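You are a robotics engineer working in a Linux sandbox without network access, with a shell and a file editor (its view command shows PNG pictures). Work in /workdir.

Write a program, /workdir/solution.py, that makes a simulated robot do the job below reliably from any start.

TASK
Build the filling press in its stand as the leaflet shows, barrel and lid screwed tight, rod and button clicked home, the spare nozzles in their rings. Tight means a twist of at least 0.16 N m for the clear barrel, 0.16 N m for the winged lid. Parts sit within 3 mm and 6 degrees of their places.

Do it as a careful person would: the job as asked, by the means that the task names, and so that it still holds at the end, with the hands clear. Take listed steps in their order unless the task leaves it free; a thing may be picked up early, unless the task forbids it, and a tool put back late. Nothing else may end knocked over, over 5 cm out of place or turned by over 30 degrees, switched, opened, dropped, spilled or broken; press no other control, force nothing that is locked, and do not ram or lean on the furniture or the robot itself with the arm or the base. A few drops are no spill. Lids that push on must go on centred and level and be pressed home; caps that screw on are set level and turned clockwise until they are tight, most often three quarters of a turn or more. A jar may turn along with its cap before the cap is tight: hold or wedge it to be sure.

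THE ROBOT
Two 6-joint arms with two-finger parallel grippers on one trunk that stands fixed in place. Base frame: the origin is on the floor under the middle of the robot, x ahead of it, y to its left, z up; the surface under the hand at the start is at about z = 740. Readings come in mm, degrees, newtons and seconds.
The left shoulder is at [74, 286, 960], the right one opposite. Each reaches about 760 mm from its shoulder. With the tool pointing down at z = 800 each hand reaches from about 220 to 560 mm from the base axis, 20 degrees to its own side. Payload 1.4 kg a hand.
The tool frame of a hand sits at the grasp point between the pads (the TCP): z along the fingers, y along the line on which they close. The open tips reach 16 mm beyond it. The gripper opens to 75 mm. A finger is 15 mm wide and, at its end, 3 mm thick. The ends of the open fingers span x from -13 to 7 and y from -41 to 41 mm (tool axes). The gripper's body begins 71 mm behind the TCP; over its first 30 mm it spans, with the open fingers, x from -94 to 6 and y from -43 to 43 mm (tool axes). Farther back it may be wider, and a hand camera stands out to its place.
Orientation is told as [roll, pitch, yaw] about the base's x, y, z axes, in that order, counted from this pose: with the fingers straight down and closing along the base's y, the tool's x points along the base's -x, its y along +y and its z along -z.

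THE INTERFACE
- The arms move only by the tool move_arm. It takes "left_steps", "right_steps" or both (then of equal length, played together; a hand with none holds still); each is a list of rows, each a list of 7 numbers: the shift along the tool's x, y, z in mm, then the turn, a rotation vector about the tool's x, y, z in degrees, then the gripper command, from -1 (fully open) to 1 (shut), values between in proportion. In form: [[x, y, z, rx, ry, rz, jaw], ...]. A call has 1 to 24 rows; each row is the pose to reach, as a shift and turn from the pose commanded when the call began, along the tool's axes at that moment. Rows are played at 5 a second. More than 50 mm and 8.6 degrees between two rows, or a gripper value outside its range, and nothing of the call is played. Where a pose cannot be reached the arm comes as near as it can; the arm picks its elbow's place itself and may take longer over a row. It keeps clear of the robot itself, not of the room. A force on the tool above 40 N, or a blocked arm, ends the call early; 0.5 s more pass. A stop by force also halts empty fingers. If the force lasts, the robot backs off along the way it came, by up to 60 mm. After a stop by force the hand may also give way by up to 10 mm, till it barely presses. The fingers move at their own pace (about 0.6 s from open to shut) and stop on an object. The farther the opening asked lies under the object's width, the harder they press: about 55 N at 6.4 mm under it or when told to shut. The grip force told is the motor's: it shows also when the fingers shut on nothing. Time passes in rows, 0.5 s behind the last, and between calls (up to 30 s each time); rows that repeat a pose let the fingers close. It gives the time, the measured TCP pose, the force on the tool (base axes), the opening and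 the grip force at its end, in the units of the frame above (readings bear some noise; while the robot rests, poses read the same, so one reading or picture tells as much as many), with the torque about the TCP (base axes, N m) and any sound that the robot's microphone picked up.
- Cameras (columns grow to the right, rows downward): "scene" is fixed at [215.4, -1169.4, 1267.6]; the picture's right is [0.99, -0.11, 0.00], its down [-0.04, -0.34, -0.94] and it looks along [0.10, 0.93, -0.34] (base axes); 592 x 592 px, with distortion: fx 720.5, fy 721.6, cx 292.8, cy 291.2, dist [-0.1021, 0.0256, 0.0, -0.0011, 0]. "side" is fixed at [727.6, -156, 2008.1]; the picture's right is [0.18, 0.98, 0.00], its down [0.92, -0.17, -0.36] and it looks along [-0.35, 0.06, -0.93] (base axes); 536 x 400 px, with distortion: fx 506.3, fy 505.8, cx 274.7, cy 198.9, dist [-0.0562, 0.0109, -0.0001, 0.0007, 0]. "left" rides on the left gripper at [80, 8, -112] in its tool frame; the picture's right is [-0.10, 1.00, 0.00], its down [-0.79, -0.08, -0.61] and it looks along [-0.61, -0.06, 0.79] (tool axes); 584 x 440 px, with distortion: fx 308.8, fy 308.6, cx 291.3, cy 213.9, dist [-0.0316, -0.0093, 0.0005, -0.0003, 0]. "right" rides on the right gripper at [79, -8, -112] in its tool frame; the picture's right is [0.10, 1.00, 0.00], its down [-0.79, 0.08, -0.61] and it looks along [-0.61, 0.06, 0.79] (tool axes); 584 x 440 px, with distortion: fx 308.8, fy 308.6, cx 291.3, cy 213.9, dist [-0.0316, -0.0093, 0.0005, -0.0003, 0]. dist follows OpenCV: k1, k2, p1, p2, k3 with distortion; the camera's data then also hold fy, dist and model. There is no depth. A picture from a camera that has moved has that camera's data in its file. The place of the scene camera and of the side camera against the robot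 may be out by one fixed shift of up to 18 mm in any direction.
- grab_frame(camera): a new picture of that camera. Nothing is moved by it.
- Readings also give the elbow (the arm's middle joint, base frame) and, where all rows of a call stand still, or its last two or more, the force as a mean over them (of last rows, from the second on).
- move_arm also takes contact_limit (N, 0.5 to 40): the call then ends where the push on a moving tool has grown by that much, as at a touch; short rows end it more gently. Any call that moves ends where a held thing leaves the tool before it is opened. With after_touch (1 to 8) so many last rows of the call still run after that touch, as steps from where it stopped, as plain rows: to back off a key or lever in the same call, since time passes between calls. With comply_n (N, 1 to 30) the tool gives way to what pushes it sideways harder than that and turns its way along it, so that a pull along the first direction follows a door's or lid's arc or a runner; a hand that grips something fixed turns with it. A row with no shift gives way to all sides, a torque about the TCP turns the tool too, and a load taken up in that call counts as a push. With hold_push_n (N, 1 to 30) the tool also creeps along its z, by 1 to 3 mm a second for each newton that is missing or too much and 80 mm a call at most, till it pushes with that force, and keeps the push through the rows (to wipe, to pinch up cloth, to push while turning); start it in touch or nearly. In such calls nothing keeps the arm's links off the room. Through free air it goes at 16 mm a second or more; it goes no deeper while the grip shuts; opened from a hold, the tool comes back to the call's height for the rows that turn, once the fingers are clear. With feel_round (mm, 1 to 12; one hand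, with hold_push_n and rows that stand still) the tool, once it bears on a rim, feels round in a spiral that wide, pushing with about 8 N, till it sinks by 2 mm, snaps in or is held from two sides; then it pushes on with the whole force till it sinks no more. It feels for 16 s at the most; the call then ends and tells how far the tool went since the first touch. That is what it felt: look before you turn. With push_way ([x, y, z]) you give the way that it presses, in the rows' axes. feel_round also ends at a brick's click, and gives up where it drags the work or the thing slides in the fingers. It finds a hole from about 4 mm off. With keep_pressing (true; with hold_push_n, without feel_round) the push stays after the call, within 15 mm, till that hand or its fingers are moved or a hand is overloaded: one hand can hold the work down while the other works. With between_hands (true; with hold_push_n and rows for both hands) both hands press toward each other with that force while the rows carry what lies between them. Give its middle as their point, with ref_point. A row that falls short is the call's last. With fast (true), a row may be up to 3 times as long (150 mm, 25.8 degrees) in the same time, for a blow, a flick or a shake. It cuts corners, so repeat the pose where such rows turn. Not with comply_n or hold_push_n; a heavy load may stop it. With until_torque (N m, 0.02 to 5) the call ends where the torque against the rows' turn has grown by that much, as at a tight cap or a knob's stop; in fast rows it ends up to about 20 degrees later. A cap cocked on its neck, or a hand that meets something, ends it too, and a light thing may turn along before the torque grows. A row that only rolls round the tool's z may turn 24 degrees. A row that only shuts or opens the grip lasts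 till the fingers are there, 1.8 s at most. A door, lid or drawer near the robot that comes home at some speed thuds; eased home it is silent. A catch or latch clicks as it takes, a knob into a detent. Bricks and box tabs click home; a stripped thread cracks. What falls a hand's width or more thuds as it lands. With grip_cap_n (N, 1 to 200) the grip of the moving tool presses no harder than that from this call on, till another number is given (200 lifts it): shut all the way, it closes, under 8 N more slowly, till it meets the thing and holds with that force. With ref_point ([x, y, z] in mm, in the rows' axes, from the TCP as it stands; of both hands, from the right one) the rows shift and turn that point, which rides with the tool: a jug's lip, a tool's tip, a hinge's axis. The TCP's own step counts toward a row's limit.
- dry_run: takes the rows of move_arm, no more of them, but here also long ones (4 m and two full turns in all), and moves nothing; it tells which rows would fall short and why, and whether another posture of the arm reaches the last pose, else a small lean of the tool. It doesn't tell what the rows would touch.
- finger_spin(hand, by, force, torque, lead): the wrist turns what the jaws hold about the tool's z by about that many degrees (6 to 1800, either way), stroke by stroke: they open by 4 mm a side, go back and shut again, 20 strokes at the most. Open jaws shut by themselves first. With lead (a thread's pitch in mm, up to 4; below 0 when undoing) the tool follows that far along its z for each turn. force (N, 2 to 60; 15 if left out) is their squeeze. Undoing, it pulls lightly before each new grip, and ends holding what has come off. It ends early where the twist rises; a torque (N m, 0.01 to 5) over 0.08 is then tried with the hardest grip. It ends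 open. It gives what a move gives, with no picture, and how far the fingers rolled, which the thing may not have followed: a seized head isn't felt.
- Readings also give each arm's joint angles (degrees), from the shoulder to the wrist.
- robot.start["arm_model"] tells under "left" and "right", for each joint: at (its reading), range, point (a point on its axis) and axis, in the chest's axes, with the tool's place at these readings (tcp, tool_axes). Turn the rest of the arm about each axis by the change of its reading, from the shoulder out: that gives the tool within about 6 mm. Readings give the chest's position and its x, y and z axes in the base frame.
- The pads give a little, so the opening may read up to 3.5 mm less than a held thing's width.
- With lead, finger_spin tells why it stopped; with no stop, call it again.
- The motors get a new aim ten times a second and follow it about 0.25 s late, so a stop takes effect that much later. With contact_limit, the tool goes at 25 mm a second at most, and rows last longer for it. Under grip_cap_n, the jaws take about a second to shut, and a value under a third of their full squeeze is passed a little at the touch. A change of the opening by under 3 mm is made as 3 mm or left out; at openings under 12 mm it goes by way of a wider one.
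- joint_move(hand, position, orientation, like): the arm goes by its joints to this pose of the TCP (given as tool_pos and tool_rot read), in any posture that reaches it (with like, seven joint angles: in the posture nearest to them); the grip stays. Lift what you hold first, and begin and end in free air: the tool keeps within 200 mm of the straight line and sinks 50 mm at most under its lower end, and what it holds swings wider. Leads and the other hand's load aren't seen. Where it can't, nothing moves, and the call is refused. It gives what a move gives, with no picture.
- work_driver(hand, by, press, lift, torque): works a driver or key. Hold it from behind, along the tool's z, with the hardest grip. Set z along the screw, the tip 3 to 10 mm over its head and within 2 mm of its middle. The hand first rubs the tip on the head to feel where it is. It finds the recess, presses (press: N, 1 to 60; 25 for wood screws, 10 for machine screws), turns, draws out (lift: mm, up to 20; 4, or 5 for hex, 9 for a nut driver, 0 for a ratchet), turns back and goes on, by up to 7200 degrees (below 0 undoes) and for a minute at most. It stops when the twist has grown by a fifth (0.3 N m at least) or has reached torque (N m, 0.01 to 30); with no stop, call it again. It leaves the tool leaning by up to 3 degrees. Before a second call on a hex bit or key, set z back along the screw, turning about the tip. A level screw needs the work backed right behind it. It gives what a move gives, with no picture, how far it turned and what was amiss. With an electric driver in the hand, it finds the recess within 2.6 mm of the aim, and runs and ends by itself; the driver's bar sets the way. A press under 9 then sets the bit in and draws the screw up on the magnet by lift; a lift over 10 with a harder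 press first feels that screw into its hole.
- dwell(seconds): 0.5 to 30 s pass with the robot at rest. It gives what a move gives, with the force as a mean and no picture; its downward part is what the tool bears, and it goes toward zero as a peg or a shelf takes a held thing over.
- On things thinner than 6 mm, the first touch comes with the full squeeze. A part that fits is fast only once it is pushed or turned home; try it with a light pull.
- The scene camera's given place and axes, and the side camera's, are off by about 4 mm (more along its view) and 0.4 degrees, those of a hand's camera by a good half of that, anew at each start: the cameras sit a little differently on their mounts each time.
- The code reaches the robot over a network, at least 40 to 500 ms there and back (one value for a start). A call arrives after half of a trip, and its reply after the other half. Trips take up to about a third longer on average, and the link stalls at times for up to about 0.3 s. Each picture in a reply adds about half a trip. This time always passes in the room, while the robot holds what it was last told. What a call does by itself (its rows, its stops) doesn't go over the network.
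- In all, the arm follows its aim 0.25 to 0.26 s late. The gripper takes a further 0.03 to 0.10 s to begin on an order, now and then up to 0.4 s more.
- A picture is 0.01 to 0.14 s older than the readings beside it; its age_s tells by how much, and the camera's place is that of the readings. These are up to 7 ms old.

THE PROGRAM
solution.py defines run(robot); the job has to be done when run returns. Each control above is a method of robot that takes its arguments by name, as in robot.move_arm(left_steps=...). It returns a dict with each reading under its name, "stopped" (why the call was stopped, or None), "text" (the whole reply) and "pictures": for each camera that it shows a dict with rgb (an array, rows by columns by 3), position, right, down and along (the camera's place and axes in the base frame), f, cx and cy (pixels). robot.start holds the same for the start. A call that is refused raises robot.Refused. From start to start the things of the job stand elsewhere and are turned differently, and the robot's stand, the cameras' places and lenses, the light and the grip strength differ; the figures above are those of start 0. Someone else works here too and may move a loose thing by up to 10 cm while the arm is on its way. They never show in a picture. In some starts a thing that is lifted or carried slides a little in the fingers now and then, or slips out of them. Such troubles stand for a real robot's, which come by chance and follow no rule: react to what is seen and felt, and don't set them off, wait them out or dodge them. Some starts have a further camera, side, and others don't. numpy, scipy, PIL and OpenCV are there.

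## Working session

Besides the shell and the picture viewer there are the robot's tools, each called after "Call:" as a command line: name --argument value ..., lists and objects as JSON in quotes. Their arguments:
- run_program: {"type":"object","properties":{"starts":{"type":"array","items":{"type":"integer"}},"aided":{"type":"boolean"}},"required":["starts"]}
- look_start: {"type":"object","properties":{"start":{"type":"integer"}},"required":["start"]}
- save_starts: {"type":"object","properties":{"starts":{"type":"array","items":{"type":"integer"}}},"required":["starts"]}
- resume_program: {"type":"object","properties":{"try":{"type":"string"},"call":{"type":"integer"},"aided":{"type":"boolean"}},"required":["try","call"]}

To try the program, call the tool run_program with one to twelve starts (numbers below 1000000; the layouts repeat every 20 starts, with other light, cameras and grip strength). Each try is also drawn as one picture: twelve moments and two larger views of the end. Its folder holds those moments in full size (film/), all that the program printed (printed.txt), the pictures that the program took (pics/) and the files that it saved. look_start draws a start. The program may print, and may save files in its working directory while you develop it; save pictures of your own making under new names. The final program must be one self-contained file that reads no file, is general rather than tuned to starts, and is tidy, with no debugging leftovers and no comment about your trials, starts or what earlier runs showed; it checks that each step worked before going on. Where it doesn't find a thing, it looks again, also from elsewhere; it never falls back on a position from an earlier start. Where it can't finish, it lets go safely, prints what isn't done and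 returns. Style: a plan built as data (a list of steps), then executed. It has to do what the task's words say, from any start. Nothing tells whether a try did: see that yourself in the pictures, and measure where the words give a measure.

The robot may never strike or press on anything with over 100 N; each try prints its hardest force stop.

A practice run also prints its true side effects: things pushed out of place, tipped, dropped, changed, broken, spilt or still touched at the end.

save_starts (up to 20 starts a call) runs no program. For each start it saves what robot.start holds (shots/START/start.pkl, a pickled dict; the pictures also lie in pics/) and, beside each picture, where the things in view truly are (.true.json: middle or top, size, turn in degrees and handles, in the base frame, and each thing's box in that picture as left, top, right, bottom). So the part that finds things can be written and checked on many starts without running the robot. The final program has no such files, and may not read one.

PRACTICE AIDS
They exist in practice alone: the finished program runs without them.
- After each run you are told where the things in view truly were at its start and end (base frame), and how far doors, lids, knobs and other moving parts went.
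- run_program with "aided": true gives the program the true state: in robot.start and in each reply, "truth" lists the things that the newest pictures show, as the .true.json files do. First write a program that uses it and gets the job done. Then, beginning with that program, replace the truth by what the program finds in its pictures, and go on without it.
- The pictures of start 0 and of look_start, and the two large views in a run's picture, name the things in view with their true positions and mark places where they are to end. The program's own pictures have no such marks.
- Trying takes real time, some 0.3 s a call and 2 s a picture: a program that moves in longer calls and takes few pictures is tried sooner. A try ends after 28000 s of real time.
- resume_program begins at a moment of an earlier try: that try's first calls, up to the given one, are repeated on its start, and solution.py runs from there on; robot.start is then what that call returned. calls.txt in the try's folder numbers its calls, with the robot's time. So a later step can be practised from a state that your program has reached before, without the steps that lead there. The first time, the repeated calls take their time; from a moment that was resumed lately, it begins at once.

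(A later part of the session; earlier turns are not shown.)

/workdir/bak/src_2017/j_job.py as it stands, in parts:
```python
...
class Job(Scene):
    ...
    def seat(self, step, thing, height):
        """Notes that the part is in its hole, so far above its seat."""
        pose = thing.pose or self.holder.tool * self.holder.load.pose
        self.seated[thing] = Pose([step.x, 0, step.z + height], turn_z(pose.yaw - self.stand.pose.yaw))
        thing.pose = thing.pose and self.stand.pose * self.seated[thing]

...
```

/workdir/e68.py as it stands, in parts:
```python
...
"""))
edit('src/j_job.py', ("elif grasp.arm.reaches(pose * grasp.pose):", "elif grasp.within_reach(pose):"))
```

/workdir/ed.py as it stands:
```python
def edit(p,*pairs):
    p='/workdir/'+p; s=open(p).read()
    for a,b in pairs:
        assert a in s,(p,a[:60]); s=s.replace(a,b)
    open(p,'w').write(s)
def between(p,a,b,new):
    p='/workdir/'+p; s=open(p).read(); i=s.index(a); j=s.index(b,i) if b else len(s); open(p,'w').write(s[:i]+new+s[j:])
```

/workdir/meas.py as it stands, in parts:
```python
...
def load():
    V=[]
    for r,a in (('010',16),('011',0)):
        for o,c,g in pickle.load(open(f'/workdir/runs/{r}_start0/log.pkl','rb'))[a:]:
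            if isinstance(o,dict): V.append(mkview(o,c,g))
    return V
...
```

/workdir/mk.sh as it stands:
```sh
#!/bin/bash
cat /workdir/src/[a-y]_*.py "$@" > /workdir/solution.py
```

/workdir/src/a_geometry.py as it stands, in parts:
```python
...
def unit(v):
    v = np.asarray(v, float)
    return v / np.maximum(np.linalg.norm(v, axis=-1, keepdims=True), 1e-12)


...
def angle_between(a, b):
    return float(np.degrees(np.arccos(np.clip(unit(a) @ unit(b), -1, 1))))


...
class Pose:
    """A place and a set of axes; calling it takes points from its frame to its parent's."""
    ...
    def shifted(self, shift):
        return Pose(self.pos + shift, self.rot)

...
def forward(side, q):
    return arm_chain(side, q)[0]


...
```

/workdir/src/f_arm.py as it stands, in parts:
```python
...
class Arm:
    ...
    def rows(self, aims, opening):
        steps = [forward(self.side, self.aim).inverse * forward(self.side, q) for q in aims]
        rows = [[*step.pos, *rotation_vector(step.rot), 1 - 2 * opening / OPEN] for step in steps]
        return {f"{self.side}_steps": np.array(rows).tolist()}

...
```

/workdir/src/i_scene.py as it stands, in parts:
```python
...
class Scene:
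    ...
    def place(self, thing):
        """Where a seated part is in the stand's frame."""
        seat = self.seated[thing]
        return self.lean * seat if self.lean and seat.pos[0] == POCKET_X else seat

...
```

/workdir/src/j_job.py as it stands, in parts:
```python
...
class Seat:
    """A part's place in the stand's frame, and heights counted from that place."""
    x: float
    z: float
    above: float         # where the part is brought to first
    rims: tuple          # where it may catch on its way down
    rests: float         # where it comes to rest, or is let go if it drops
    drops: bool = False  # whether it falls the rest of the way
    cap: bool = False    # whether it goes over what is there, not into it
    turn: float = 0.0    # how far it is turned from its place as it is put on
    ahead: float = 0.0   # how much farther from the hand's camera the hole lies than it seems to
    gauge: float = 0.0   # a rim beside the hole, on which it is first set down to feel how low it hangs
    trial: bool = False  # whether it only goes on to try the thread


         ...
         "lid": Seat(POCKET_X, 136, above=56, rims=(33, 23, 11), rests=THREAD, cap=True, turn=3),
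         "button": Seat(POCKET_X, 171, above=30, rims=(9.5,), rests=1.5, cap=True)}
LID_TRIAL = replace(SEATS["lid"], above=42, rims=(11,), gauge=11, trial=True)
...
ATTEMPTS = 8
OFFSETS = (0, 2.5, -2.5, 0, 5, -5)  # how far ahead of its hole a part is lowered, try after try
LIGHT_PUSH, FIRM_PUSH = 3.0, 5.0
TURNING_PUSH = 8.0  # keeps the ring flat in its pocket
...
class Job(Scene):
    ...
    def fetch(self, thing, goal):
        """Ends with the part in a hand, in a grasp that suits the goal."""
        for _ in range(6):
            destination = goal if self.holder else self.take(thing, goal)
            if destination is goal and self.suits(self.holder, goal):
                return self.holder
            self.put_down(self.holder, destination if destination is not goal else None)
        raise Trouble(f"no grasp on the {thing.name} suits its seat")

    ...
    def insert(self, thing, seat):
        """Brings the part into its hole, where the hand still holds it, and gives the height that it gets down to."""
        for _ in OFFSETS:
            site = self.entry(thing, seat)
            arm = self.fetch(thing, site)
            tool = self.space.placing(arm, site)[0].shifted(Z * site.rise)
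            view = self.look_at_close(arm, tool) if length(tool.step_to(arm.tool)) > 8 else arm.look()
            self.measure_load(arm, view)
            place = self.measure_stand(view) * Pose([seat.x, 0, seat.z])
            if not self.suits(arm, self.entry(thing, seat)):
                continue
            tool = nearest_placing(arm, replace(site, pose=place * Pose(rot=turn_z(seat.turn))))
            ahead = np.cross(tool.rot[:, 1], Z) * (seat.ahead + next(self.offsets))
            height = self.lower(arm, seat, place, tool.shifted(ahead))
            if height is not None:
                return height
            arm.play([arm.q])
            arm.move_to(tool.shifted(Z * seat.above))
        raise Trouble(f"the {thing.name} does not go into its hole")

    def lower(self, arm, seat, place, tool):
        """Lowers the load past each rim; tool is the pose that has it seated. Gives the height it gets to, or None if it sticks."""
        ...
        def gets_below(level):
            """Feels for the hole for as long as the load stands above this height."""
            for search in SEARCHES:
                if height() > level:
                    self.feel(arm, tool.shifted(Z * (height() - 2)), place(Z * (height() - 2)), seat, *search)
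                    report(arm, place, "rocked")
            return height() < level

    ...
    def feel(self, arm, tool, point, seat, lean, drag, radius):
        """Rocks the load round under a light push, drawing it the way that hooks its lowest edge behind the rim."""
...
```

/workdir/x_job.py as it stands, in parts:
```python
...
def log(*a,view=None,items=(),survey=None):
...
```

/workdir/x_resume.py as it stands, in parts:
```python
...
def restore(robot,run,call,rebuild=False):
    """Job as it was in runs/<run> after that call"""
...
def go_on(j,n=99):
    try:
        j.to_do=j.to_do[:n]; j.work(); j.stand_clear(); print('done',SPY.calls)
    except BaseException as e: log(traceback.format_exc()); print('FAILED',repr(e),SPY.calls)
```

```bash
cd /workdir && grep -E "take|stroke|turned|=====|TROUBLE|follows|off|>>|rocked" runs/076_start135/log.txt | sed 's/  */ /g' | sed -E 's/\(\[[^)]*\], \[[^]]*\], (-?[0-9.]+), ([0-9]+)\)/(\1,\2)/g' | cut -c1-150
```

```text
75 ===== set_in green nozzle
75 take green nozzle right tilt 30 26.5 False [432.88 -94.91 740. ] to goal
102 ===== set_in pink nozzle
102 take pink nozzle right tilt 30 26.5 False [486.16 -51.8 740. ] to goal
129 ===== set_in ring
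129 take ring left tilt 37 7.5 False [500.31 123.27 740. ] to goal
140 TROUBLE the fingers missed the ring
164 take ring right tilt 37 7.5 False [435.75 169.27 740. ] to goal
186 rocked at [0.4 1.5 2.5] lean [0.3 0.1] yaw -0.3 F [-0.3 -0.1 -3. ]
192 ===== set_in yellow nozzle
192 take yellow nozzle left tilt 37 26.5 False [492.81 231.37 740. ] to goal
219 ===== screw_tight barrel
219 take barrel right tilt -60 70 False [ 639.35 -276.43 760.55] ('relay', array([ 450., -100., 740.]), np.True_)
241 take barrel left tilt 37 70 False [451.08 -99.81 740. ] to goal
271 rocked at [ 1.7 -0.9 7.4] lean [-0.3 -0.4] yaw -0.3 F [-0.2 0.1 -2.6]
273 turned 30 left 690 [0.2] (-94.0,0) (-49.0,180)
276 stroke left 45 70
291 turned 85 left 605 [0.18 0.32] (-94.0,0) (-77.0,180)
294 stroke left 45 70
308 turned 75 left 530 [0.27 0.13] (-94.0,0) (-161.0,180)
311 stroke left 45 70
324 turned 80 left 450 [0.14 0.16] (-94.0,0) (125.0,180)
327 stroke left 52 70
345 turned 95 left 355 [0.29 0.25 0.2 ] (-94.0,0) (47.0,180)
348 stroke left 45 70
362 turned 85 left 270 [0.12 0.25] (-94.0,0) (-46.0,180)
365 stroke left 45 70
381 turned 75 left 195 [0.17 0.14] (-94.0,0) (-130.0,180)
384 stroke left 45 70
397 turned 75 left 120 [0.28 0.17] (-94.0,0) (157.0,180)
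400 stroke left 45 70
421 turned 75 left 45 [0.15 0.34 0.2 0.24 0.13 0.1 0.22] (-94.0,0) (9.0,179)
424 stroke left 45 70
456 turned 67 left -22 [0.22 0.21 0.24 0.27 0.29 0.15 0.29 0.39 0.48 0.47 0.44 0.57 0.48 0.52 0.53 0.64 0.8 ] (-94.0,0) (-51.0,180)
461 ===== try_thread lid
461 take lid left tilt 45 3.5 False [ 386.68 -246.76 740. ] to goal
490 thread takes False (-51.0,180)
503 ===== turn_over barrel
503 stroke left 45 70
514 stroke left 45 70
525 stroke left 45 70
537 stroke left 45 70
550 stroke left 45 70
562 stroke left 45 70
576 stroke left 45 70
587 stroke left 45 70
600 stroke left 45 70
612 stroke left 45 70
631 ===== screw_tight barrel
631 take barrel right tilt -60 30 True [474.11 175.2 840. ] ('relay', array([ 392.92, -296.68, 760.55]), np.False_)
654 take barrel right tilt 60 70 False [ 392.41 -295.73 760.55] ('relay', array([525., 150., 740.]), np.True_)
675 take barrel left tilt 37 70 False [525.29 149.34 740. ] to goal
706 turned 30 left 690 [0.19] (-94.0,0) (126.0,1)
709 stroke left 45 70
722 turned 85 left 605 [0.2 0.28] (-94.0,0) (98.0,0)
725 stroke left 45 70
741 turned 75 left 530 [0.18 0.26] (-94.0,0) (14.0,0)
744 stroke left 45 70
757 turned 80 left 450 [0.23 0.16] (-94.0,0) (-60.0,0)
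760 stroke left 45 70
775 turned 90 left 360 [0.22 0.28] (-94.0,0) (-137.0,0)
778 stroke left 45 70
794 turned 75 left 285 [0.2 0.26] (-94.0,0) (134.0,0)
797 stroke left 45 70
811 turned 75 left 210 [0.17 0.23] (-94.0,0) (61.0,0)
814 stroke left 45 70
829 turned 75 left 135 [0.19 0.22] (-94.0,0) (-13.0,0)
832 stroke left 45 70
850 turned 75 left 60 [0.2 0.3 0.23 0.2 ] (-94.0,0) (-86.0,0)
853 stroke left 45 70
885 turned 80 left -20 [0.23 0.26 0.24 0.22 0.32 0.25 0.23 0.18 0.16 0.32 0.25 0.43 0.45 0.48 0.49 0.41 0.43] (-94.0,0) (123.0,1)
890 follows 0.46519664487254886 (-94.0,0)
890 stroke left 45 70
908 turned 8 left -27 [0.81 0.91] (-95.0,0) (122.0,0)
913 ===== try_thread lid
913 ===== set_in piston
913 take piston right tilt 45 14 False [ 356.92 -110.15 740. ] to goal
952 ===== click_home rod
952 take rod left tilt 45 80 False [323.15 -28.04 743.64] to goal
985 >> heard: snap
994 ===== screw_tight lid
994 take lid right tilt 45 3.5 False [ 477.62 -200.76 740. ] to goal
1021 rocked at [ 3.8 -7.5 11.2] lean [-2.7 -1.8] yaw 3.1 F [ 0.1 -0.1 -0.6]
1030 turned 65 left 655 [0.15 0.19] (-95.0,0) (-95.0,1)
1033 stroke right 45 3.5
1044 turned 65 left 591 [0.17 0.08] (-95.0,0) (-156.0,0)
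1047 stroke left 45 3.5
1060 turned 60 left 532 [0.14 0.19] (-95.0,0) (140.0,0)
1063 stroke right 60 3.5
1076 turned 105 left 427 [0.18 0.2 0.35] (-95.0,0) (81.0,0)
1079 stroke left 45 3.5
1090 turned 80 left 347 [0.17 0.16] (-95.0,0) (-23.0,0)
1093 stroke right 52 3.5
1108 turned 95 left 253 [0.18 0.15 0.22] (-95.0,0) (-102.0,0)
1111 stroke left 52 3.5
1126 turned 95 left 157 [0.22 0.21 0.18] (-95.0,0) (163.0,0)
1129 stroke right 52 3.5
1143 turned 90 left 68 [0.24 0.15 0.15] (-95.0,0) (69.0,0)
1146 stroke left 52 3.5
1162 >> stopped in row 4 (left hand): the arm was blocked; the commanded pose is now the measured one
1164 >> stopped in row 4 (left hand): the arm was blocked; the commanded pose is now the measured one
1174 turned 80 left -11 [0.19 0.24 0.27 0.21 0.16 0.27 0.21 0.07 0.16 0.3 0.24 0.38 0.46 0.47 0.69 0.8 ] (-96.0,0) (-96.0,0)
1179 ===== click_home button
1179 take button left tilt 45 12 False [441.41 5.42 740. ] to goal
1207 rocked at [ 1.9 2.1 11.4] lean [ 0.5 -0.8] yaw -0.1 F [-0.3 -0. -3.1]
1208 rocked at [ 1.7 2. 10.9] lean [ 0.2 -0.7] yaw -0.2 F [-0.4 -0.1 -2.9]
1209 rocked at [ 1.2 2.9 11.3] lean [ 0.6 -0.7] yaw -0.0 F [-0.5 -0. -3. ]
1224 rocked at [ 1.3 3.2 10.9] lean [-0.1 -0.5] yaw -0.1 F [ 0.1 -0.4 -3.1]
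1225 rocked at [ 2.1 3.2 10.6] lean [ 0.1 -0.5] yaw -0.3 F [-0.1 -0.2 -3. ]
1226 rocked at [ 2.9 2.4 10.5] lean [ 0.2 -0.4] yaw -0.2 F [ 0.1 0.2 -3.2]
1243 rocked at [ 1.7 -0.7 10.3] lean [ 0.3 -0.6] yaw -0.2 F [-0.3 0.1 -3. ]
1244 rocked at [ 1.1 -0.5 10.2] lean [ 0.4 -0.6] yaw -0.1 F [-0.3 0.1 -3. ]
1245 rocked at [ 1. -0.6 10.2] lean [ 0.2 -0.3] yaw -0.1 F [ 0. 0.1 -2.9]
1262 rocked at [ 1.3 2. 10.5] lean [ 0.3 -0.7] yaw -0.2 F [-0.3 -0.2 -3. ]
1263 rocked at [ 1.6 2.4 11.5] lean [ 0.5 -0.7] yaw -0.2 F [-0.3 -0.1 -3.1]
1264 rocked at [ 0.4 1.9 10.5] lean [ 0.2 -0.2] yaw -0.1 F [-0.2 -0.1 -2.8]
1280 rocked at [ 3. 4.7 10.3] lean [-0.1 -0.5] yaw -0.3 F [ 0.1 -0.2 -3. ]
1281 rocked at [ 3. 4.8 10.7] lean [ 0.1 -0.7] yaw -0.2 F [ 0. -0.2 -3.3]
1282 rocked at [ 2.9 5. 10.2] lean [ 0. -0.4] yaw -0.1 F [ 0.2 0. -3.1]
1299 rocked at [ 0.5 -3.5 10.4] lean [ 0. -0.6] yaw -0.2 F [-0. -0.3 -3. ]
1300 rocked at [ 0.4 -3.5 10.5] lean [ 0.2 -0.4] yaw -0.1 F [ 0. -0. -3.]
1301 rocked at [ 0.3 -3. 10.3] lean [ 0.4 -0.3] yaw 0.2 F [-0. 0.3 -3. ]
1303 TROUBLE the button does not go into its hole
1325 rocked at [ 2.5 -0.1 10.1] lean [ 0.1 -0.4] yaw -0.3 F [ 0.2 0.2 -3.2]
1326 rocked at [ 1.3 1. 11.4] lean [ 0.4 -0.8] yaw -0.1 F [-0.2 -0.2 -3.4]
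1327 rocked at [-0.1 0.7 10.9] lean [-0. -0.4] yaw -0.2 F [-0.2 -0.5 -3.1]
1343 rocked at [3.4 4.1 9.9] lean [ 0.2 -0.8] yaw -0.2 F [-0.2 0. -2.9]
1344 rocked at [ 1. 5.3 11. ] lean [ 0.6 -0.7] yaw 0.1 F [-0.4 -0.3 -3.1]
1345 rocked at [ 0.6 4.1 10.1] lean [ 0. -0.6] yaw 0.1 F [-0.2 -0.4 -2.8]
1360 rocked at [ 1.7 -0.2 10.8] lean [ 0.5 -0.9] yaw -0.2 F [-0.5 0.1 -3.1]
1361 rocked at [-0.5 0.2 10.3] lean [ 0.2 -0.3] yaw 0.1 F [-0.3 -0.2 -2.8]
1362 rocked at [ 1.1 -1. 10.4] lean [ 0.3 -0.5] yaw -0.0 F [-0.1 0.1 -3.1]
1379 rocked at [ 1.3 1.1 10.8] lean [ 0.4 -0.4] yaw -0.2 F [-0.1 -0. -3.2]
1380 rocked at [ 1.6 1.1 10.5] lean [ 0.1 -0.5] yaw -0.1 F [-0. -0.1 -3. ]
1381 rocked at [ 0.5 1.5 11. ] lean [ 0.4 -0.6] yaw 0.1 F [-0.2 -0.2 -3.2]
1400 rocked at [ 3.2 6.1 10. ] lean [ 0.2 -0.5] yaw -0.1 F [ 0.1 -0. -2.9]
1401 rocked at [ 1.8 6.8 10.8] lean [ 0.4 -0.6] yaw 0.1 F [-0.2 -0.2 -3.2]
1402 rocked at [ 0.5 7.2 10.2] lean [ 0.2 -0.4] yaw 0.2 F [-0.3 -0.4 -2.8]
1420 rocked at [ 1. -2.5 10.2] lean [ 0.1 -0.5] yaw -0.3 F [-0.1 -0.1 -2.7]
1421 rocked at [-1.4 -4.1 2.6] lean [-0.3 -0.3] yaw 0.4 F [-1. 0.4 -2. ]
1424 >> heard: snap
```

```bash
cd /workdir && awk '/===== click_home button/{f=1} f' runs/076_start135/log.txt | sed 's/  */ /g' | cut -c1-170 | head -60;  awk '/===== click_home button/{f=1} f' runs/076_start244/log.txt | sed 's/  */ /g' | cut -c1-170 
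```

```text
1179 ===== click_home button
1179 take button left tilt 45 12 False [441.41 5.42 740. ] to goal
1183 measure button 0.94 141 [ 0.75 0.14 -0.65 -0.02 0.05 0. ] 0.94
1188 grip [ 0.55 -0.88 -0.1 ] [ 0.64 -1.19 0.09] 32.3
1191 in hand 0.85 119 [ 0.3 -0.41 0.76 -0.01 0.57 0.03]
1195 in hand 0.91 126 [ 0.83 -0.13 -1.32 -0.05 -1.57 0.17]
1199 glance 0 80
1199 measure stand 0.85 832 [-1.11 -0.62 -0.25 0.17 0.2 -0.31] 0.85
1199 refined 0.68 375 [ 0.96 3.11 -0.49]
1205 over at [ 0.4 -0.8 12.9] lean [-0.3 0.2] yaw -0.2 F [0.1 0.1 0.5]
1206 touch at [ 2.1 2.2 10.9] lean [ 0.9 -0.4] yaw 0.2 F [ 0.4 0.3 -0.5]
1207 rocked at [ 1.9 2.1 11.4] lean [ 0.5 -0.8] yaw -0.1 F [-0.3 -0. -3.1]
1208 rocked at [ 1.7 2. 10.9] lean [ 0.2 -0.7] yaw -0.2 F [-0.4 -0.1 -2.9]
1209 rocked at [ 1.2 2.9 11.3] lean [ 0.6 -0.7] yaw -0.0 F [-0.5 -0. -3. ]
1213 in hand 0.93 126 [ 0.84 -0.17 -1.39 -0.04 -1.48 0.14]
1217 glance 0 80
1217 measure stand 0.83 947 [ 0.14 0.19 -0.23 0.15 0.24 -0.04] 0.83
1217 refined 0.63 377 [-0.65 0.93 -1.04]
1222 over at [ 1.3 1.6 14.6] lean [-0.2 0.1] yaw -0.1 F [0.1 0.1 0.3]
1223 touch at [ 1.5 3.6 10.9] lean [ 0.9 -0.3] yaw 0.0 F [ 0.3 0.1 -0.8]
1224 rocked at [ 1.3 3.2 10.9] lean [-0.1 -0.5] yaw -0.1 F [ 0.1 -0.4 -3.1]
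1225 rocked at [ 2.1 3.2 10.6] lean [ 0.1 -0.5] yaw -0.3 F [-0.1 -0.2 -3. ]
1226 rocked at [ 2.9 2.4 10.5] lean [ 0.2 -0.4] yaw -0.2 F [ 0.1 0.2 -3.2]
1230 in hand 0.94 127 [ 0.86 -0.18 -1.34 -0.03 -1.35 0.12]
1234 glance 0 80
1234 measure stand 0.79 943 [ 0.07 -0.34 -0.19 0.17 0.21 -0.02] 0.79
1234 refined 0.62 381 [-0.47 0.78 -0.78]
1241 over at [ 0. -3.5 14.1] lean [-0.2 0.1] yaw 0.0 F [ 0.3 0.4 -0.1]
1242 touch at [ 1. -0.3 10.4] lean [ 0.9 -0.3] yaw 0.0 F [ 0.3 0.4 -0.5]
1243 rocked at [ 1.7 -0.7 10.3] lean [ 0.3 -0.6] yaw -0.2 F [-0.3 0.1 -3. ]
1244 rocked at [ 1.1 -0.5 10.2] lean [ 0.4 -0.6] yaw -0.1 F [-0.3 0.1 -3. ]
1245 rocked at [ 1. -0.6 10.2] lean [ 0.2 -0.3] yaw -0.1 F [ 0. 0.1 -2.9]
1249 in hand 0.92 127 [ 0.91 -0.15 -1.44 -0.04 -1.32 0.17]
1253 glance 0 80
1253 measure stand 0.79 934 [-0.22 0.21 -0.45 0.18 0.2 -0.16] 0.79
1253 refined 0.6 379 [ 0.17 1.83 -0.65]
1260 over at [-0.3 -0.8 13.5] lean [-0.4 0.1] yaw -0.0 F [0.3 0. 0.4]
1261 touch at [ 1.4 1.8 10.5] lean [ 0.7 -0.3] yaw -0.0 F [ 0.3 -0. -0.5]
1262 rocked at [ 1.3 2. 10.5] lean [ 0.3 -0.7] yaw -0.2 F [-0.3 -0.2 -3. ]
1263 rocked at [ 1.6 2.4 11.5] lean [ 0.5 -0.7] yaw -0.2 F [-0.3 -0.1 -3.1]
1264 rocked at [ 0.4 1.9 10.5] lean [ 0.2 -0.2] yaw -0.1 F [-0.2 -0.1 -2.8]
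1268 in hand 0.91 127 [ 0.91 -0.18 -1.42 -0.04 -1.24 0.15]
1272 glance 0 80
1272 measure stand 0.78 943 [-0.13 0.04 -0.29 0.14 0.2 0.1 ] 0.78
1272 refined 0.6 383 [-0.32 0.86 -0.71]
1278 over at [ 2. 4. 12.3] lean [ 0. -0.] yaw -0.1 F [ 0. 0.3 -0.7]
1279 touch at [ 3.8 7.9 11.1] lean [ 1.2 -0.5] yaw -0.1 F [ 0.4 0.1 -1.3]
1280 rocked at [ 3. 4.7 10.3] lean [-0.1 -0.5] yaw -0.3 F [ 0.1 -0.2 -3. ]
1281 rocked at [ 3. 4.8 10.7] lean [ 0.1 -0.7] yaw -0.2 F [ 0. -0.2 -3.3]
1282 rocked at [ 2.9 5. 10.2] lean [ 0. -0.4] yaw -0.1 F [ 0.2 0. -3.1]
1286 in hand 0.92 126 [ 0.98 -0.19 -1.51 -0.02 -1.08 0.07]
1290 glance 0 80
1290 measure stand 0.77 920 [-0.15 -0.07 -0.02 0.15 0.21 -0.29] 0.77
1290 refined 0.61 384 [-0.11 1.02 -0.58]
1297 over at [-0.9 -4.8 14.8] lean [-0.1 0.1] yaw -0.1 F [-0. 0.2 0.3]
1298 touch at [-0.1 -3.1 10.3] lean [ 0.7 -0.2] yaw -0.0 F [ 0.4 -0. -0.5]
1299 rocked at [ 0.5 -3.5 10.4] lean [ 0. -0.6] yaw -0.2 F [-0. -0.3 -3. ]
1300 rocked at [ 0.4 -3.5 10.5] lean [ 0.2 -0.4] yaw -0.1 F [ 0. -0. -3.]
1301 rocked at [ 0.3 -3. 10.3] lean [ 0.4 -0.3] yaw 0.2 F [-0. 0.3 -3. ]
1303 TROUBLE the button does not go into its hole
889 ===== click_home button
889 take button left tilt 52 12 False [ 414.02 -117.69 740. ] to goal
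895 measure button 0.9 143 [-1.23 -0.87 1.81 -0.14 0.03 -0.01] 0.9
898 grip [0.25 0.06 0.13] [0.66 0.14 0.6 ] 32.0
901 in hand 0.86 105 [-0.2 0.19 -0.72 -0.11 -1.28 0.55]
905 in hand 0.88 107 [-0.04 0.39 -1.29 -0.08 -1.92 0.4 ]
909 glance 0 120
909 measure stand 0.82 902 [-0.86 0.12 -1.09 -0.17 0.21 0.14] 0.82
909 refined 0.55 363 [ 0.2 -0.18 0.29]
915 over at [-0.6 -0.6 11.8] lean [-0.2 0.1] yaw 0.0 F [-0.5 -0.2 0.5]
916 touch at [ 0.8 2.6 10.8] lean [ 0.8 -0.1] yaw -0.1 F [ 0.5 -0.2 -0.8]
917 rocked at [ 1.1 2.7 10.6] lean [ 0.6 -0.4] yaw 0.1 F [-0.4 0.2 -2.9]
918 rocked at [ 1. 2. 10.] lean [ 0.3 -0.6] yaw -0.2 F [-0.3 -0.2 -2.9]
919 rocked at [ 0.2 3.1 10.6] lean [ 0.6 -0.3] yaw 0.1 F [-0.3 -0. -2.9]
923 in hand 0.83 107 [-0.05 0.39 -1.26 -0.09 -1.98 0.43]
927 glance 0 120
927 measure stand 0.84 1006 [-0.81 0.43 -0.67 -0.15 0.2 0.37] 0.84
927 refined 0.53 375 [-0.75 -2.21 0.44]
932 over at [-0.1 1.6 12.5] lean [-0.2 0.1] yaw -0.0 F [-0.4 -0.3 0.2]
933 touch at [ 1. 8.4 10.5] lean [ 1.4 -0.1] yaw -0.0 F [-0.4 -0.1 -0.3]
934 rocked at [ 0.8 3.8 10.9] lean [ 0.4 -0.4] yaw -0.1 F [-0.1 -0.3 -3.2]
935 rocked at [-0.3 3.8 9.7] lean [-0. -0.2] yaw 0.3 F [ 0.1 -0.3 -2.8]
936 rocked at [ 1.8 4.1 10. ] lean [ 0.6 -0.2] yaw 0.3 F [-0.2 0.5 -3.1]
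940 in hand 0.85 107 [ 0.1 0.36 -1.41 -0.06 -1.81 0.28]
944 glance 0 120
944 measure stand 0.81 985 [ 1.05 0.06 -0.59 -0.07 0.18 0.06] 0.81
944 refined 0.54 366 [-0.2 -1.01 0.31]
950 over at [-1.5 -2.5 13.2] lean [-0.1 -0. ] yaw 0.0 F [-0.5 -0.3 0.2]
951 touch at [-0.6 1.2 10. ] lean [ 1. -0.2] yaw -0.0 F [ 0.1 -0.4 -0.7]
952 rocked at [-0.6 -0.5 9.8] lean [ 0.1 -0.2] yaw -0.0 F [ 0.1 -0.3 -2.9]
953 rocked at [-0.7 -0.3 10.3] lean [ 0.4 -0.7] yaw 0.0 F [-0.2 -0.4 -3.2]
954 rocked at [-0.3 -0.6 10.6] lean [ 0.4 -0.3] yaw 0.1 F [-0.1 -0. -3.1]
958 in hand 0.86 107 [ 0.01 0.39 -1.29 -0.06 -1.81 0.29]
962 glance 0 120
962 measure stand 0.81 1012 [-0.26 -0.33 -0.81 -0.01 0.2 -0.03] 0.81
962 refined 0.52 375 [-0.97 -2.43 0.31]
971 over at [-0.6 -1.2 12.9] lean [-0.2 0.1] yaw -0.1 F [-0.3 0. 0.3]
972 touch at [0.7 4.3 8.9] lean [ 1.2 -0.3] yaw -0.1 F [-0.1 -0.3 -1. ]
973 rocked at [ 0.8 -0.7 1.5] lean [-0.6 -0.6] yaw -0.1 F [-0.6 -0.1 -2.3]
974 down at [1.9 1.9 1.2] lean [ 0.2 -0.7] yaw -0.2 F [-0.5 -0.1 -2.5]
975 6 N at [ 0.2 -1.5 -1.2] lean [-0.1 0.4] yaw -0.2 F [ 0.2 -0.5 -3.3]
976 >> heard: snap
976 10 N at [ 0.5 -2. -1.8] lean [-0.5 0. ] yaw -0.3 F [-0.6 -0.1 -3. ]
985 glance 0 120
985 measure stand 0.8 872 [ 0.25 -0.43 -1.34 -0.12 0.17 -0.19] 0.8
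985 refined 0.54 333 [-0.52 -1.11 0.02]
985 check button 0.97 145 [-0.86 -0.76 0.1 -0.53 -0.19 0.06]
985 truth ([668.0, 78.0, 924.0], [911.0, 936.0], -129.0, 0)
```

```bash
cd /workdir && for d in runs/06[0-9]_start* runs/07[2-6]_start*; do [ -f $d/log.txt ] && awk -v d=$d '/===== click_home button/{f=1} f&&/take button/{t=$4" "$6} f&&/ over at/{n++} f&&/rocked/{r++} f&&/ down at/{l=$0} END{if(f) print d, t, "tries",n,"rocks",r+0,l}' $d/log.txt | sed 's/  */ /g' | cut -c1-130; done
```

```text
runs/060_start60 right 15 tries 1 rocks 0 688 down at [-0.1 0.6 1.2] lean [ 0. -0.] yaw 0.1 F [-0.2 0. -2.3]
runs/060_start61 left 30 tries 1 rocks 1 968 down at [ 0. -0.2 1.8] lean [0.4 0.4] yaw -0.1 F [-0. -0.5 -2.7]
runs/060_start63 left 30 tries 1 rocks 1 951 down at [ 0.3 -0.8 1.9] lean [ 0.2 -0.3] yaw 0.1 F [ 0. -0.2 -3. ]
runs/060_start66 left 22 tries 1 rocks 0 1287 down at [-0.1 -0.9 0.6] lean [-0. 0.] yaw 0.0 F [ 0.2 0. -2.4]
runs/060_start69 left 15 tries 1 rocks 0 1098 down at [ 1.3 -0.6 0.1] lean [0.1 0.2] yaw -0.1 F [ 0.1 0.3 -2.3]
runs/061_start70 left 37 tries 1 rocks 0 1088 down at [-1.4 -1. 2.5] lean [ 0.2 -0.1] yaw 0.1 F [-0.4 -0.2 -2.5]
runs/061_start72 left 30 tries 1 rocks 1 1727 down at [0.3 1.4 0.5] lean [ 0.4 -0. ] yaw -0.1 F [ 0.2 -0.5 -3.1]
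runs/062_start50 left 37 tries 1 rocks 0 1154 down at [-1.2 -1.1 2.2] lean [0.1 0.1] yaw 0.1 F [-0. 0.2 -2.5]
runs/062_start57 left 30 tries 1 rocks 1 1127 down at [ 0.8 -1.3 2.2] lean [ 0. -0.4] yaw -0.1 F [ 0. -0.2 -2.9]
runs/064_start54 right 30 tries 1 rocks 0 828 down at [0.3 1.7 1.8] lean [0.1 0. ] yaw 0.1 F [-0.2 -0.4 -2.3]
runs/064_start58 left 45 tries 1 rocks 0 896 down at [ 0.7 -1.9 1.3] lean [ 0.2 -0.1] yaw -0.0 F [-0.1 0.5 -3. ]
runs/064_start68 left 30 tries 1 rocks 0 595 down at [-1.7 -0.7 3.4] lean [-0.1 -0. ] yaw -0.0 F [-0.1 0. -3. ]
runs/064_start76 right 22 tries 1 rocks 2 946 down at [-0.8 -0.1 1.1] lean [ 0.2 -0.3] yaw -0.1 F [ 0.2 -0.5 -2.9]
runs/065_start75 right 45 tries 3 rocks 7 1209 down at [-1.3 0.6 2.6] lean [0.3 0.3] yaw 0.0 F [-0.3 -0.2 -2.4]
runs/065_start77 left 30 tries 1 rocks 0 957 down at [-0.9 -1.9 2.2] lean [0.1 0.1] yaw -0.1 F [ 0.1 0. -2.8]
runs/065_start79 left 30 tries 1 rocks 0 894 down at [-1.4 0.5 2.1] lean [-0.1 0.2] yaw 0.1 F [-0.2 -0.2 -2.5]
runs/065_start80 right 15 tries 1 rocks 0 692 down at [-0.1 0.7 1.4] lean [-0.1 0. ] yaw 0.1 F [-0.3 -0.2 -2.1]
runs/065_start81 left 30 tries 1 rocks 0 615 down at [-0. 0.3 1.6] lean [0. 0.] yaw -0.0 F [-0.2 0.3 -2.3]
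runs/065_start83 left 30 tries 1 rocks 1 674 down at [-0.2 -0.7 1.8] lean [ 0.3 -0.3] yaw -0.1 F [-0.1 -0.3 -3. ]
runs/072_start124 left 52 tries 1 rocks 0 897 down at [-0.4 0.4 0.7] lean [-0.2 -0. ] yaw 0.2 F [-0.3 -0.1 -2.3]
runs/072_start144 left 45 tries 1 rocks 0 1060 down at [0.5 2. 2.2] lean [0.3 0.2] yaw -0.1 F [-0.7 0.4 -2.4]
runs/076_start105 right 45 tries 1 rocks 1 750 down at [-1. 0.9 2. ] lean [0.2 0.1] yaw -0.1 F [-0.2 -0. -2.7]
runs/076_start135 left 45 tries 12 rocks 35 1422 down at [-0.8 -2.5 2.2] lean [ 0.4 -0.3] yaw 0.4 F [-0.4 0.2 -2.7]
runs/076_start155 right 45 tries 1 rocks 0 1198 down at [-0.2 -0.5 0.8] lean [ 0. -0.3] yaw -0.0 F [-0.5 -0.4 -2.2]
runs/076_start204 left 52 tries 1 rocks 0 1002 down at [0.2 0.3 1.6] lean [ 0.3 -0.1] yaw 0.0 F [-0.4 -0.1 -3. ]
runs/076_start224 left 52 tries 1 rocks 0 1024 down at [1. 1.3 1. ] lean [ 0.3 -0.1] yaw -0.2 F [-0.5 0.1 -2.6]
runs/076_start244 left 52 tries 4 rocks 10 974 down at [1.9 1.9 1.2] lean [ 0.2 -0.7] yaw -0.2 F [-0.5 -0.1 -2.5]
```

```bash
cd /workdir && cat > t88.py <<'E'
from t21 import *
import re
want=sys.argv[1]
for f in sorted(glob.glob('runs/0[5-7]*_start*/log.txt')):
    run=f.split('/')[1]; on=False; rows=[]
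    for l in open(f):
        if '=====' in l: on=l.strip().endswith(want)
        m=re.match(r'(\d+) +(over|touch|rocked|down|\d+ N) at \[([^\]]*)\]',l)
        if on and m: rows.append((int(m[1]),m[2],np.array(m[3].split(),float)))
    if not rows: continue
    try: S=pickle.load(open(f'runs/{run}/st{rows[-1][0]}.pkl','rb'))
    except Exception: continue
    side,(aim,op,load)=next((s,a) for s,a in S['arms'].items() if a[2])
    tool=forward(side,aim); st=Pose(*S['poses']['stand']); a=unit(np.cross(tool.rot[:,1],Z))@st.rot; b=np.cross(Z,a)
    P=lambda r:'%s(%.1f,%.1f,%.0f)'%(r[1][0],r[2]@a,r[2]@b,r[2][2])
    downs=[r for r in rows if r[1]=='down']
    print(run,side,round(angle_between(tool.axis,-Z)),'n',sum(r[1]=='over' for r in rows),sum(r[1]=='rocked' for r in rows),*[P(r) for r in rows[:3]],'...',*[P(r) for r in downs[-1:]])
E
python3 t88.py "click_home button"; grep -n "def tool_axes" -A3 src/a_geometry.py
```

```text
052_start25 right 39 n 3 7 o(-0.6,0.6,13) t(4.2,0.4,12) r(2.7,0.5,12) ... d(-0.2,1.3,3)
052_start26 left 23 n 1 0 o(-0.2,0.1,14) t(-0.8,0.3,4) d(-0.7,0.7,1) ... d(-0.7,0.7,1)
052_start28 left 29 n 1 1 o(-0.9,0.1,13) t(1.2,0.3,10) r(-2.0,-1.9,3) ... d(-1.3,-2.1,3)
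052_start30 left 35 n 1 1 o(-0.1,0.8,14) t(3.4,-0.1,9) r(-1.3,0.3,2) ... d(-0.5,0.9,2)
052_start32 left 22 n 1 1 o(-0.5,-0.6,14) t(2.5,-0.2,8) r(-0.7,-0.4,1) ... d(-0.4,-1.1,1)
052_start35 right 41 n 1 0 o(-0.3,0.5,14) t(-0.8,-0.2,5) d(-0.7,0.6,2) ... d(-0.7,0.6,2)
052_start64 left 49 n 1 0 o(-0.1,0.3,14) t(-0.7,-0.6,1) d(1.1,-0.5,2) ... d(1.1,-0.5,2)
058_start36 right 21 n 1 0 o(-0.4,0.3,13) t(-0.9,-0.3,2) d(-0.7,0.7,2) ... d(-0.7,0.7,2)
058_start37 left 27 n 1 1 o(-1.4,-0.5,12) t(-0.9,-0.8,7) r(-1.0,0.3,3) ... d(-1.0,-1.1,2)
058_start38 left 43 n 1 0 o(-1.5,0.1,14) t(-1.4,0.2,4) d(-1.9,-0.1,2) ... d(-1.9,-0.1,2)
058_start39 left 28 n 1 0 o(-0.4,-0.1,13) t(-1.2,-0.1,2) d(-0.8,-0.8,2) ... d(-0.8,-0.8,2)
058_start45 right 39 n 3 8 o(-1.4,0.2,15) t(1.8,0.6,12) r(2.2,1.1,12) ... d(-1.1,-0.5,2)
058_start55 right 42 n 1 0 o(-1.4,0.1,13) t(-0.3,0.4,6) d(-3.0,1.3,1) ... d(-3.0,1.3,1)
058_start84 left 50 n 1 0 o(-0.9,-0.7,12) t(-0.6,-0.9,5) d(-0.8,-3.1,2) ... d(-0.8,-3.1,2)
060_start60 right 14 n 1 0 o(0.1,0.4,15) t(-0.4,0.5,4) d(-0.6,0.2,1) ... d(-0.6,0.2,1)
060_start61 left 28 n 1 1 o(-2.1,-0.3,13) t(0.8,0.2,9) r(-0.4,0.4,2) ... d(0.2,0.1,2)
060_start63 left 26 n 1 1 o(-1.1,-0.5,14) t(0.4,-0.5,8) r(-0.9,0.1,2) ... d(-0.8,-0.3,2)
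060_start66 left 23 n 1 0 o(-1.2,-0.2,14) t(-1.3,0.2,2) d(-0.7,-0.5,1) ... d(-0.7,-0.5,1)
060_start69 left 15 n 1 0 o(0.3,-0.2,15) t(-0.9,-0.5,2) d(0.1,-1.4,0) ... d(0.1,-1.4,0)
061_start70 left 36 n 1 0 o(-1.0,0.3,14) t(-2.2,-0.5,4) d(-1.5,0.8,2) ... d(-1.5,0.8,2)
061_start72 left 22 n 1 1 o(-0.4,-0.6,14) t(3.8,-0.9,10) r(-0.4,-0.5,0) ... d(-1.4,-0.4,0)
062_start50 left 36 n 1 0 o(-0.9,-0.1,14) t(-1.8,0.5,4) d(-1.5,0.6,2) ... d(-1.5,0.6,2)
062_start57 left 26 n 1 1 o(-0.3,-0.4,13) t(0.7,-0.7,9) r(-1.4,-0.8,2) ... d(-0.7,-1.4,2)
064_start54 right 31 n 1 0 o(-0.9,0.0,13) t(-0.8,0.4,5) d(-1.3,1.1,2) ... d(-1.3,1.1,2)
064_start58 left 45 n 1 0 o(-0.1,0.2,14) t(-0.7,0.4,2) d(-1.3,-1.5,1) ... d(-1.3,-1.5,1)
064_start68 left 30 n 1 0 o(-1.2,-0.4,14) t(-1.7,-0.3,4) d(-1.8,-0.3,3) ... d(-1.8,-0.3,3)
064_start76 right 20 n 1 2 o(-0.7,0.7,14) t(3.0,0.0,10) r(0.0,0.5,10) ... d(0.1,0.8,1)
065_start75 right 40 n 3 7 o(-1.2,0.4,13) t(3.4,0.5,11) r(3.3,1.3,11) ... d(1.2,0.8,3)
065_start77 left 27 n 1 0 o(0.3,0.2,15) t(-1.9,0.2,3) d(-2.1,-0.3,2) ... d(-2.1,-0.3,2)
065_start79 left 29 n 1 0 o(-0.5,-0.8,14) t(-0.1,1.3,4) d(-0.2,1.5,2) ... d(-0.2,1.5,2)
065_start80 right 14 n 1 0 o(0.1,0.6,17) t(-0.7,0.2,5) d(-0.7,0.2,1) ... d(-0.7,0.2,1)
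065_start81 left 28 n 1 0 o(-0.7,-0.0,16) t(-1.3,1.0,4) d(-0.3,-0.1,2) ... d(-0.3,-0.1,2)
065_start83 left 26 n 1 1 o(-0.8,-0.4,14) t(0.8,-0.1,9) r(-1.0,0.3,2) ... d(-0.7,0.2,2)
072_start124 left 50 n 1 0 o(0.6,-0.0,15) t(-0.7,0.4,3) d(0.3,0.5,1) ... d(0.3,0.5,1)
072_start144 left 44 n 1 0 o(-0.8,-0.8,12) t(0.4,-0.2,5) d(1.8,-1.0,2) ... d(1.8,-1.0,2)
076_start105 right 41 n 1 1 o(-0.7,0.4,15) t(1.9,0.5,11) r(0.1,0.0,2) ... d(1.3,0.4,2)
076_start135 left 38 n 12 35 o(-0.7,-0.6,13) t(2.6,-1.6,11) r(2.4,-1.4,11) ... d(-2.6,0.3,2)
076_start155 right 42 n 1 0 o(-0.9,0.2,16) t(-0.7,0.3,5) d(-0.2,0.5,1) ... d(-0.2,0.5,1)
076_start204 left 50 n 1 0 o(-0.4,-0.0,15) t(-0.1,-0.3,2) d(0.3,-0.1,2) ... d(0.3,-0.1,2)
076_start224 left 50 n 1 0 o(-0.1,-0.0,10) t(-0.1,-0.0,2) d(1.5,-0.6,1) ... d(1.5,-0.6,1)
076_start244 left 50 n 4 10 o(-0.7,0.4,12) t(2.7,-0.1,11) r(2.9,-0.4,11) ... d(2.3,-1.3,1)
138:def tool_axes(heading, tilt):
139-    """Fingers closing level, tilted from straight down toward the heading, the camera behind them."""
140-    return turn_z(heading) @ turn_y(-tilt) @ TOOL_DOWN
141-
```

```bash
cd /workdir && cat > e69.py <<'E'
from ed import *
edit('src/j_job.py',
("""    trial: bool = False  # whether""", """    sink: float = 2.0    # how far below a rim it is aimed while it feels for the hole; the soft wrist turns that into a slide ahead
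    trial: bool = False  # whether"""),
("rims=(9.5,), rests=1.5, cap=True)", "rims=(9.5,), rests=1.5, cap=True, sink=-0.5)"),
("""OFFSETS = (0, 2.5, -2.5, 0, 5, -5)  # how far ahead of its hole a part is lowered, try after try
""", """# How far ahead of its hole, and how far to the side, a part is lowered, try after try.
OFFSETS = ((0, 0), (2.5, 0), (-2.5, 0), (0, 0), (5, 0), (-5, 0), (0, 2), (0, -2), (-3, 2), (-3, -2), (3, 2), (3, -2))
"""),
("""        for _ in OFFSETS:
""", """        for _ in range(6):
"""),
("""            ahead = np.cross(tool.rot[:, 1], Z) * (seat.ahead + next(self.offsets))
            height = self.lower(arm, seat, place, tool.shifted(ahead))
""", """            (ahead, aside), way = next(self.offsets), np.cross(tool.rot[:, 1], Z)
            height = self.lower(arm, seat, place, tool.shifted(way * (seat.ahead + ahead) + np.cross(Z, way) * aside))
"""),
("""                    self.feel(arm, tool.shifted(Z * (height() - 2)), place(Z * (height() - 2)), seat, *search)
""", """                    self.feel(arm, tool.shifted(Z * (height() - seat.sink)), place(Z * (height() - seat.sink)), seat, *search)
"""))
E
python3 e69.py; grep -n "" runs/076_start135/calls.txt | sed -n '1180,1182p' | cut -c1-150;  grep -n "" runs/076_start244/calls.txt | sed -n '890,892p' | cut -c1-150; ls runs/076_start135/st1179.pkl runs/076_start244/st889.pkl
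cat > x_r73.py <<'E'
def run(robot):
    t=robot.dwell(seconds=0.5)['time_s']
    name,call,n=('076_start135',1179,1) if t>1700 else ('076_start244',889,1)
    go_on(restore(robot,name,call),n)
E
./mk.sh x_job.py x_resume.py x_r73.py
```

```text
1180:1180 1831.2 s move_arm
1181:1181 1832.0 s joint_move
1182:1182 1833.1 s dwell
890:890 1462.5 s move_arm
891:891 1465.9 s move_arm
892:892 1469.0 s move_arm
runs/076_start135/st1179.pkl
runs/076_start244/st889.pkl
```

Call:
resume_program --try "076_start135" --call 1179 --aided true

```text
start 135: the program ran to its end; ended at 2080 s after 154 calls; force stops 0; side effects: none; picture: runs/077_start135/film.png
truly, at the start (base frame, mm): press stand middle [575.0, -33.0, 765.0], turned -94.0 degrees; nozzle ring middle [496.0, 125.0, 747.0], turned 52.0 degrees; pink nozzle middle [485.0, -50.0, 759.0], turned 117.0 degrees; yellow nozzle middle [486.0, 232.0, 759.0], turned 22.0 degrees; green nozzle middle [432.0, -94.0, 759.0], turned 22.0 degrees; piston middle [357.0, -110.0, 751.0], turned 56.0 degrees; clear barrel middle [609.0, -234.0, 760.0], turned -49.0 degrees; plunger rod middle [322.0, -29.0, 798.0], turned -83.0 degrees; winged lid middle [389.0, -245.0, 751.0], turned -76.0 degrees; thumb button middle [439.0, 7.0, 752.0], turned 168.0 degrees; crank handle middle [297.0, 410.0, 756.0], turned -90.0 degrees; rubber chuck middle [297.0, 475.0, 750.0], turned -90.0 degrees; green felt pen middle [397.0, 364.0, 758.0], turned -90.0 degrees; small wheel middle [377.0, 475.0, 754.0], turned -90.0 degrees; pen rest middle [397.0, 359.0, 749.0], turned -90.0 degrees; drive wheel middle [352.0, 570.0, 753.0], turned -90.0 degrees
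truly, at the end (base frame, mm): press stand middle [573.0, -32.0, 765.0], turned -96.0 degrees; nozzle ring middle [576.0, 7.0, 791.0], turned 24.0 degrees; pink nozzle middle [566.0, -92.0, 779.0], turned 143.0 degrees; yellow nozzle middle [577.0, 6.0, 782.0], turned -43.0 degrees; green nozzle middle [571.0, -51.0, 779.0], turned 9.0 degrees; piston middle [576.0, 7.0, 812.0], turned 6.0 degrees; clear barrel middle [576.0, 7.0, 837.0], turned 124.0 degrees; plunger rod middle [576.0, 7.0, 867.0], turned -60.0 degrees; winged lid middle [576.0, 7.0, 888.0], turned -93.0 degrees; thumb button middle [576.0, 7.0, 924.0], turned -151.0 degrees; crank handle middle [297.0, 410.0, 756.0], turned -90.0 degrees; rubber chuck middle [297.0, 475.0, 750.0], turned -90.0 degrees; small wheel middle [377.0, 475.0, 754.0], turned -90.0 degrees; drive wheel middle [352.0, 570.0, 753.0], turned -90.0 degrees; green felt pen middle [397.0, 364.0, 758.0], turned -90.0 degrees; pen rest middle [397.0, 359.0, 749.0], turned -90.0 degrees
button: the button does not click
button: the button does not click
done 1332
```

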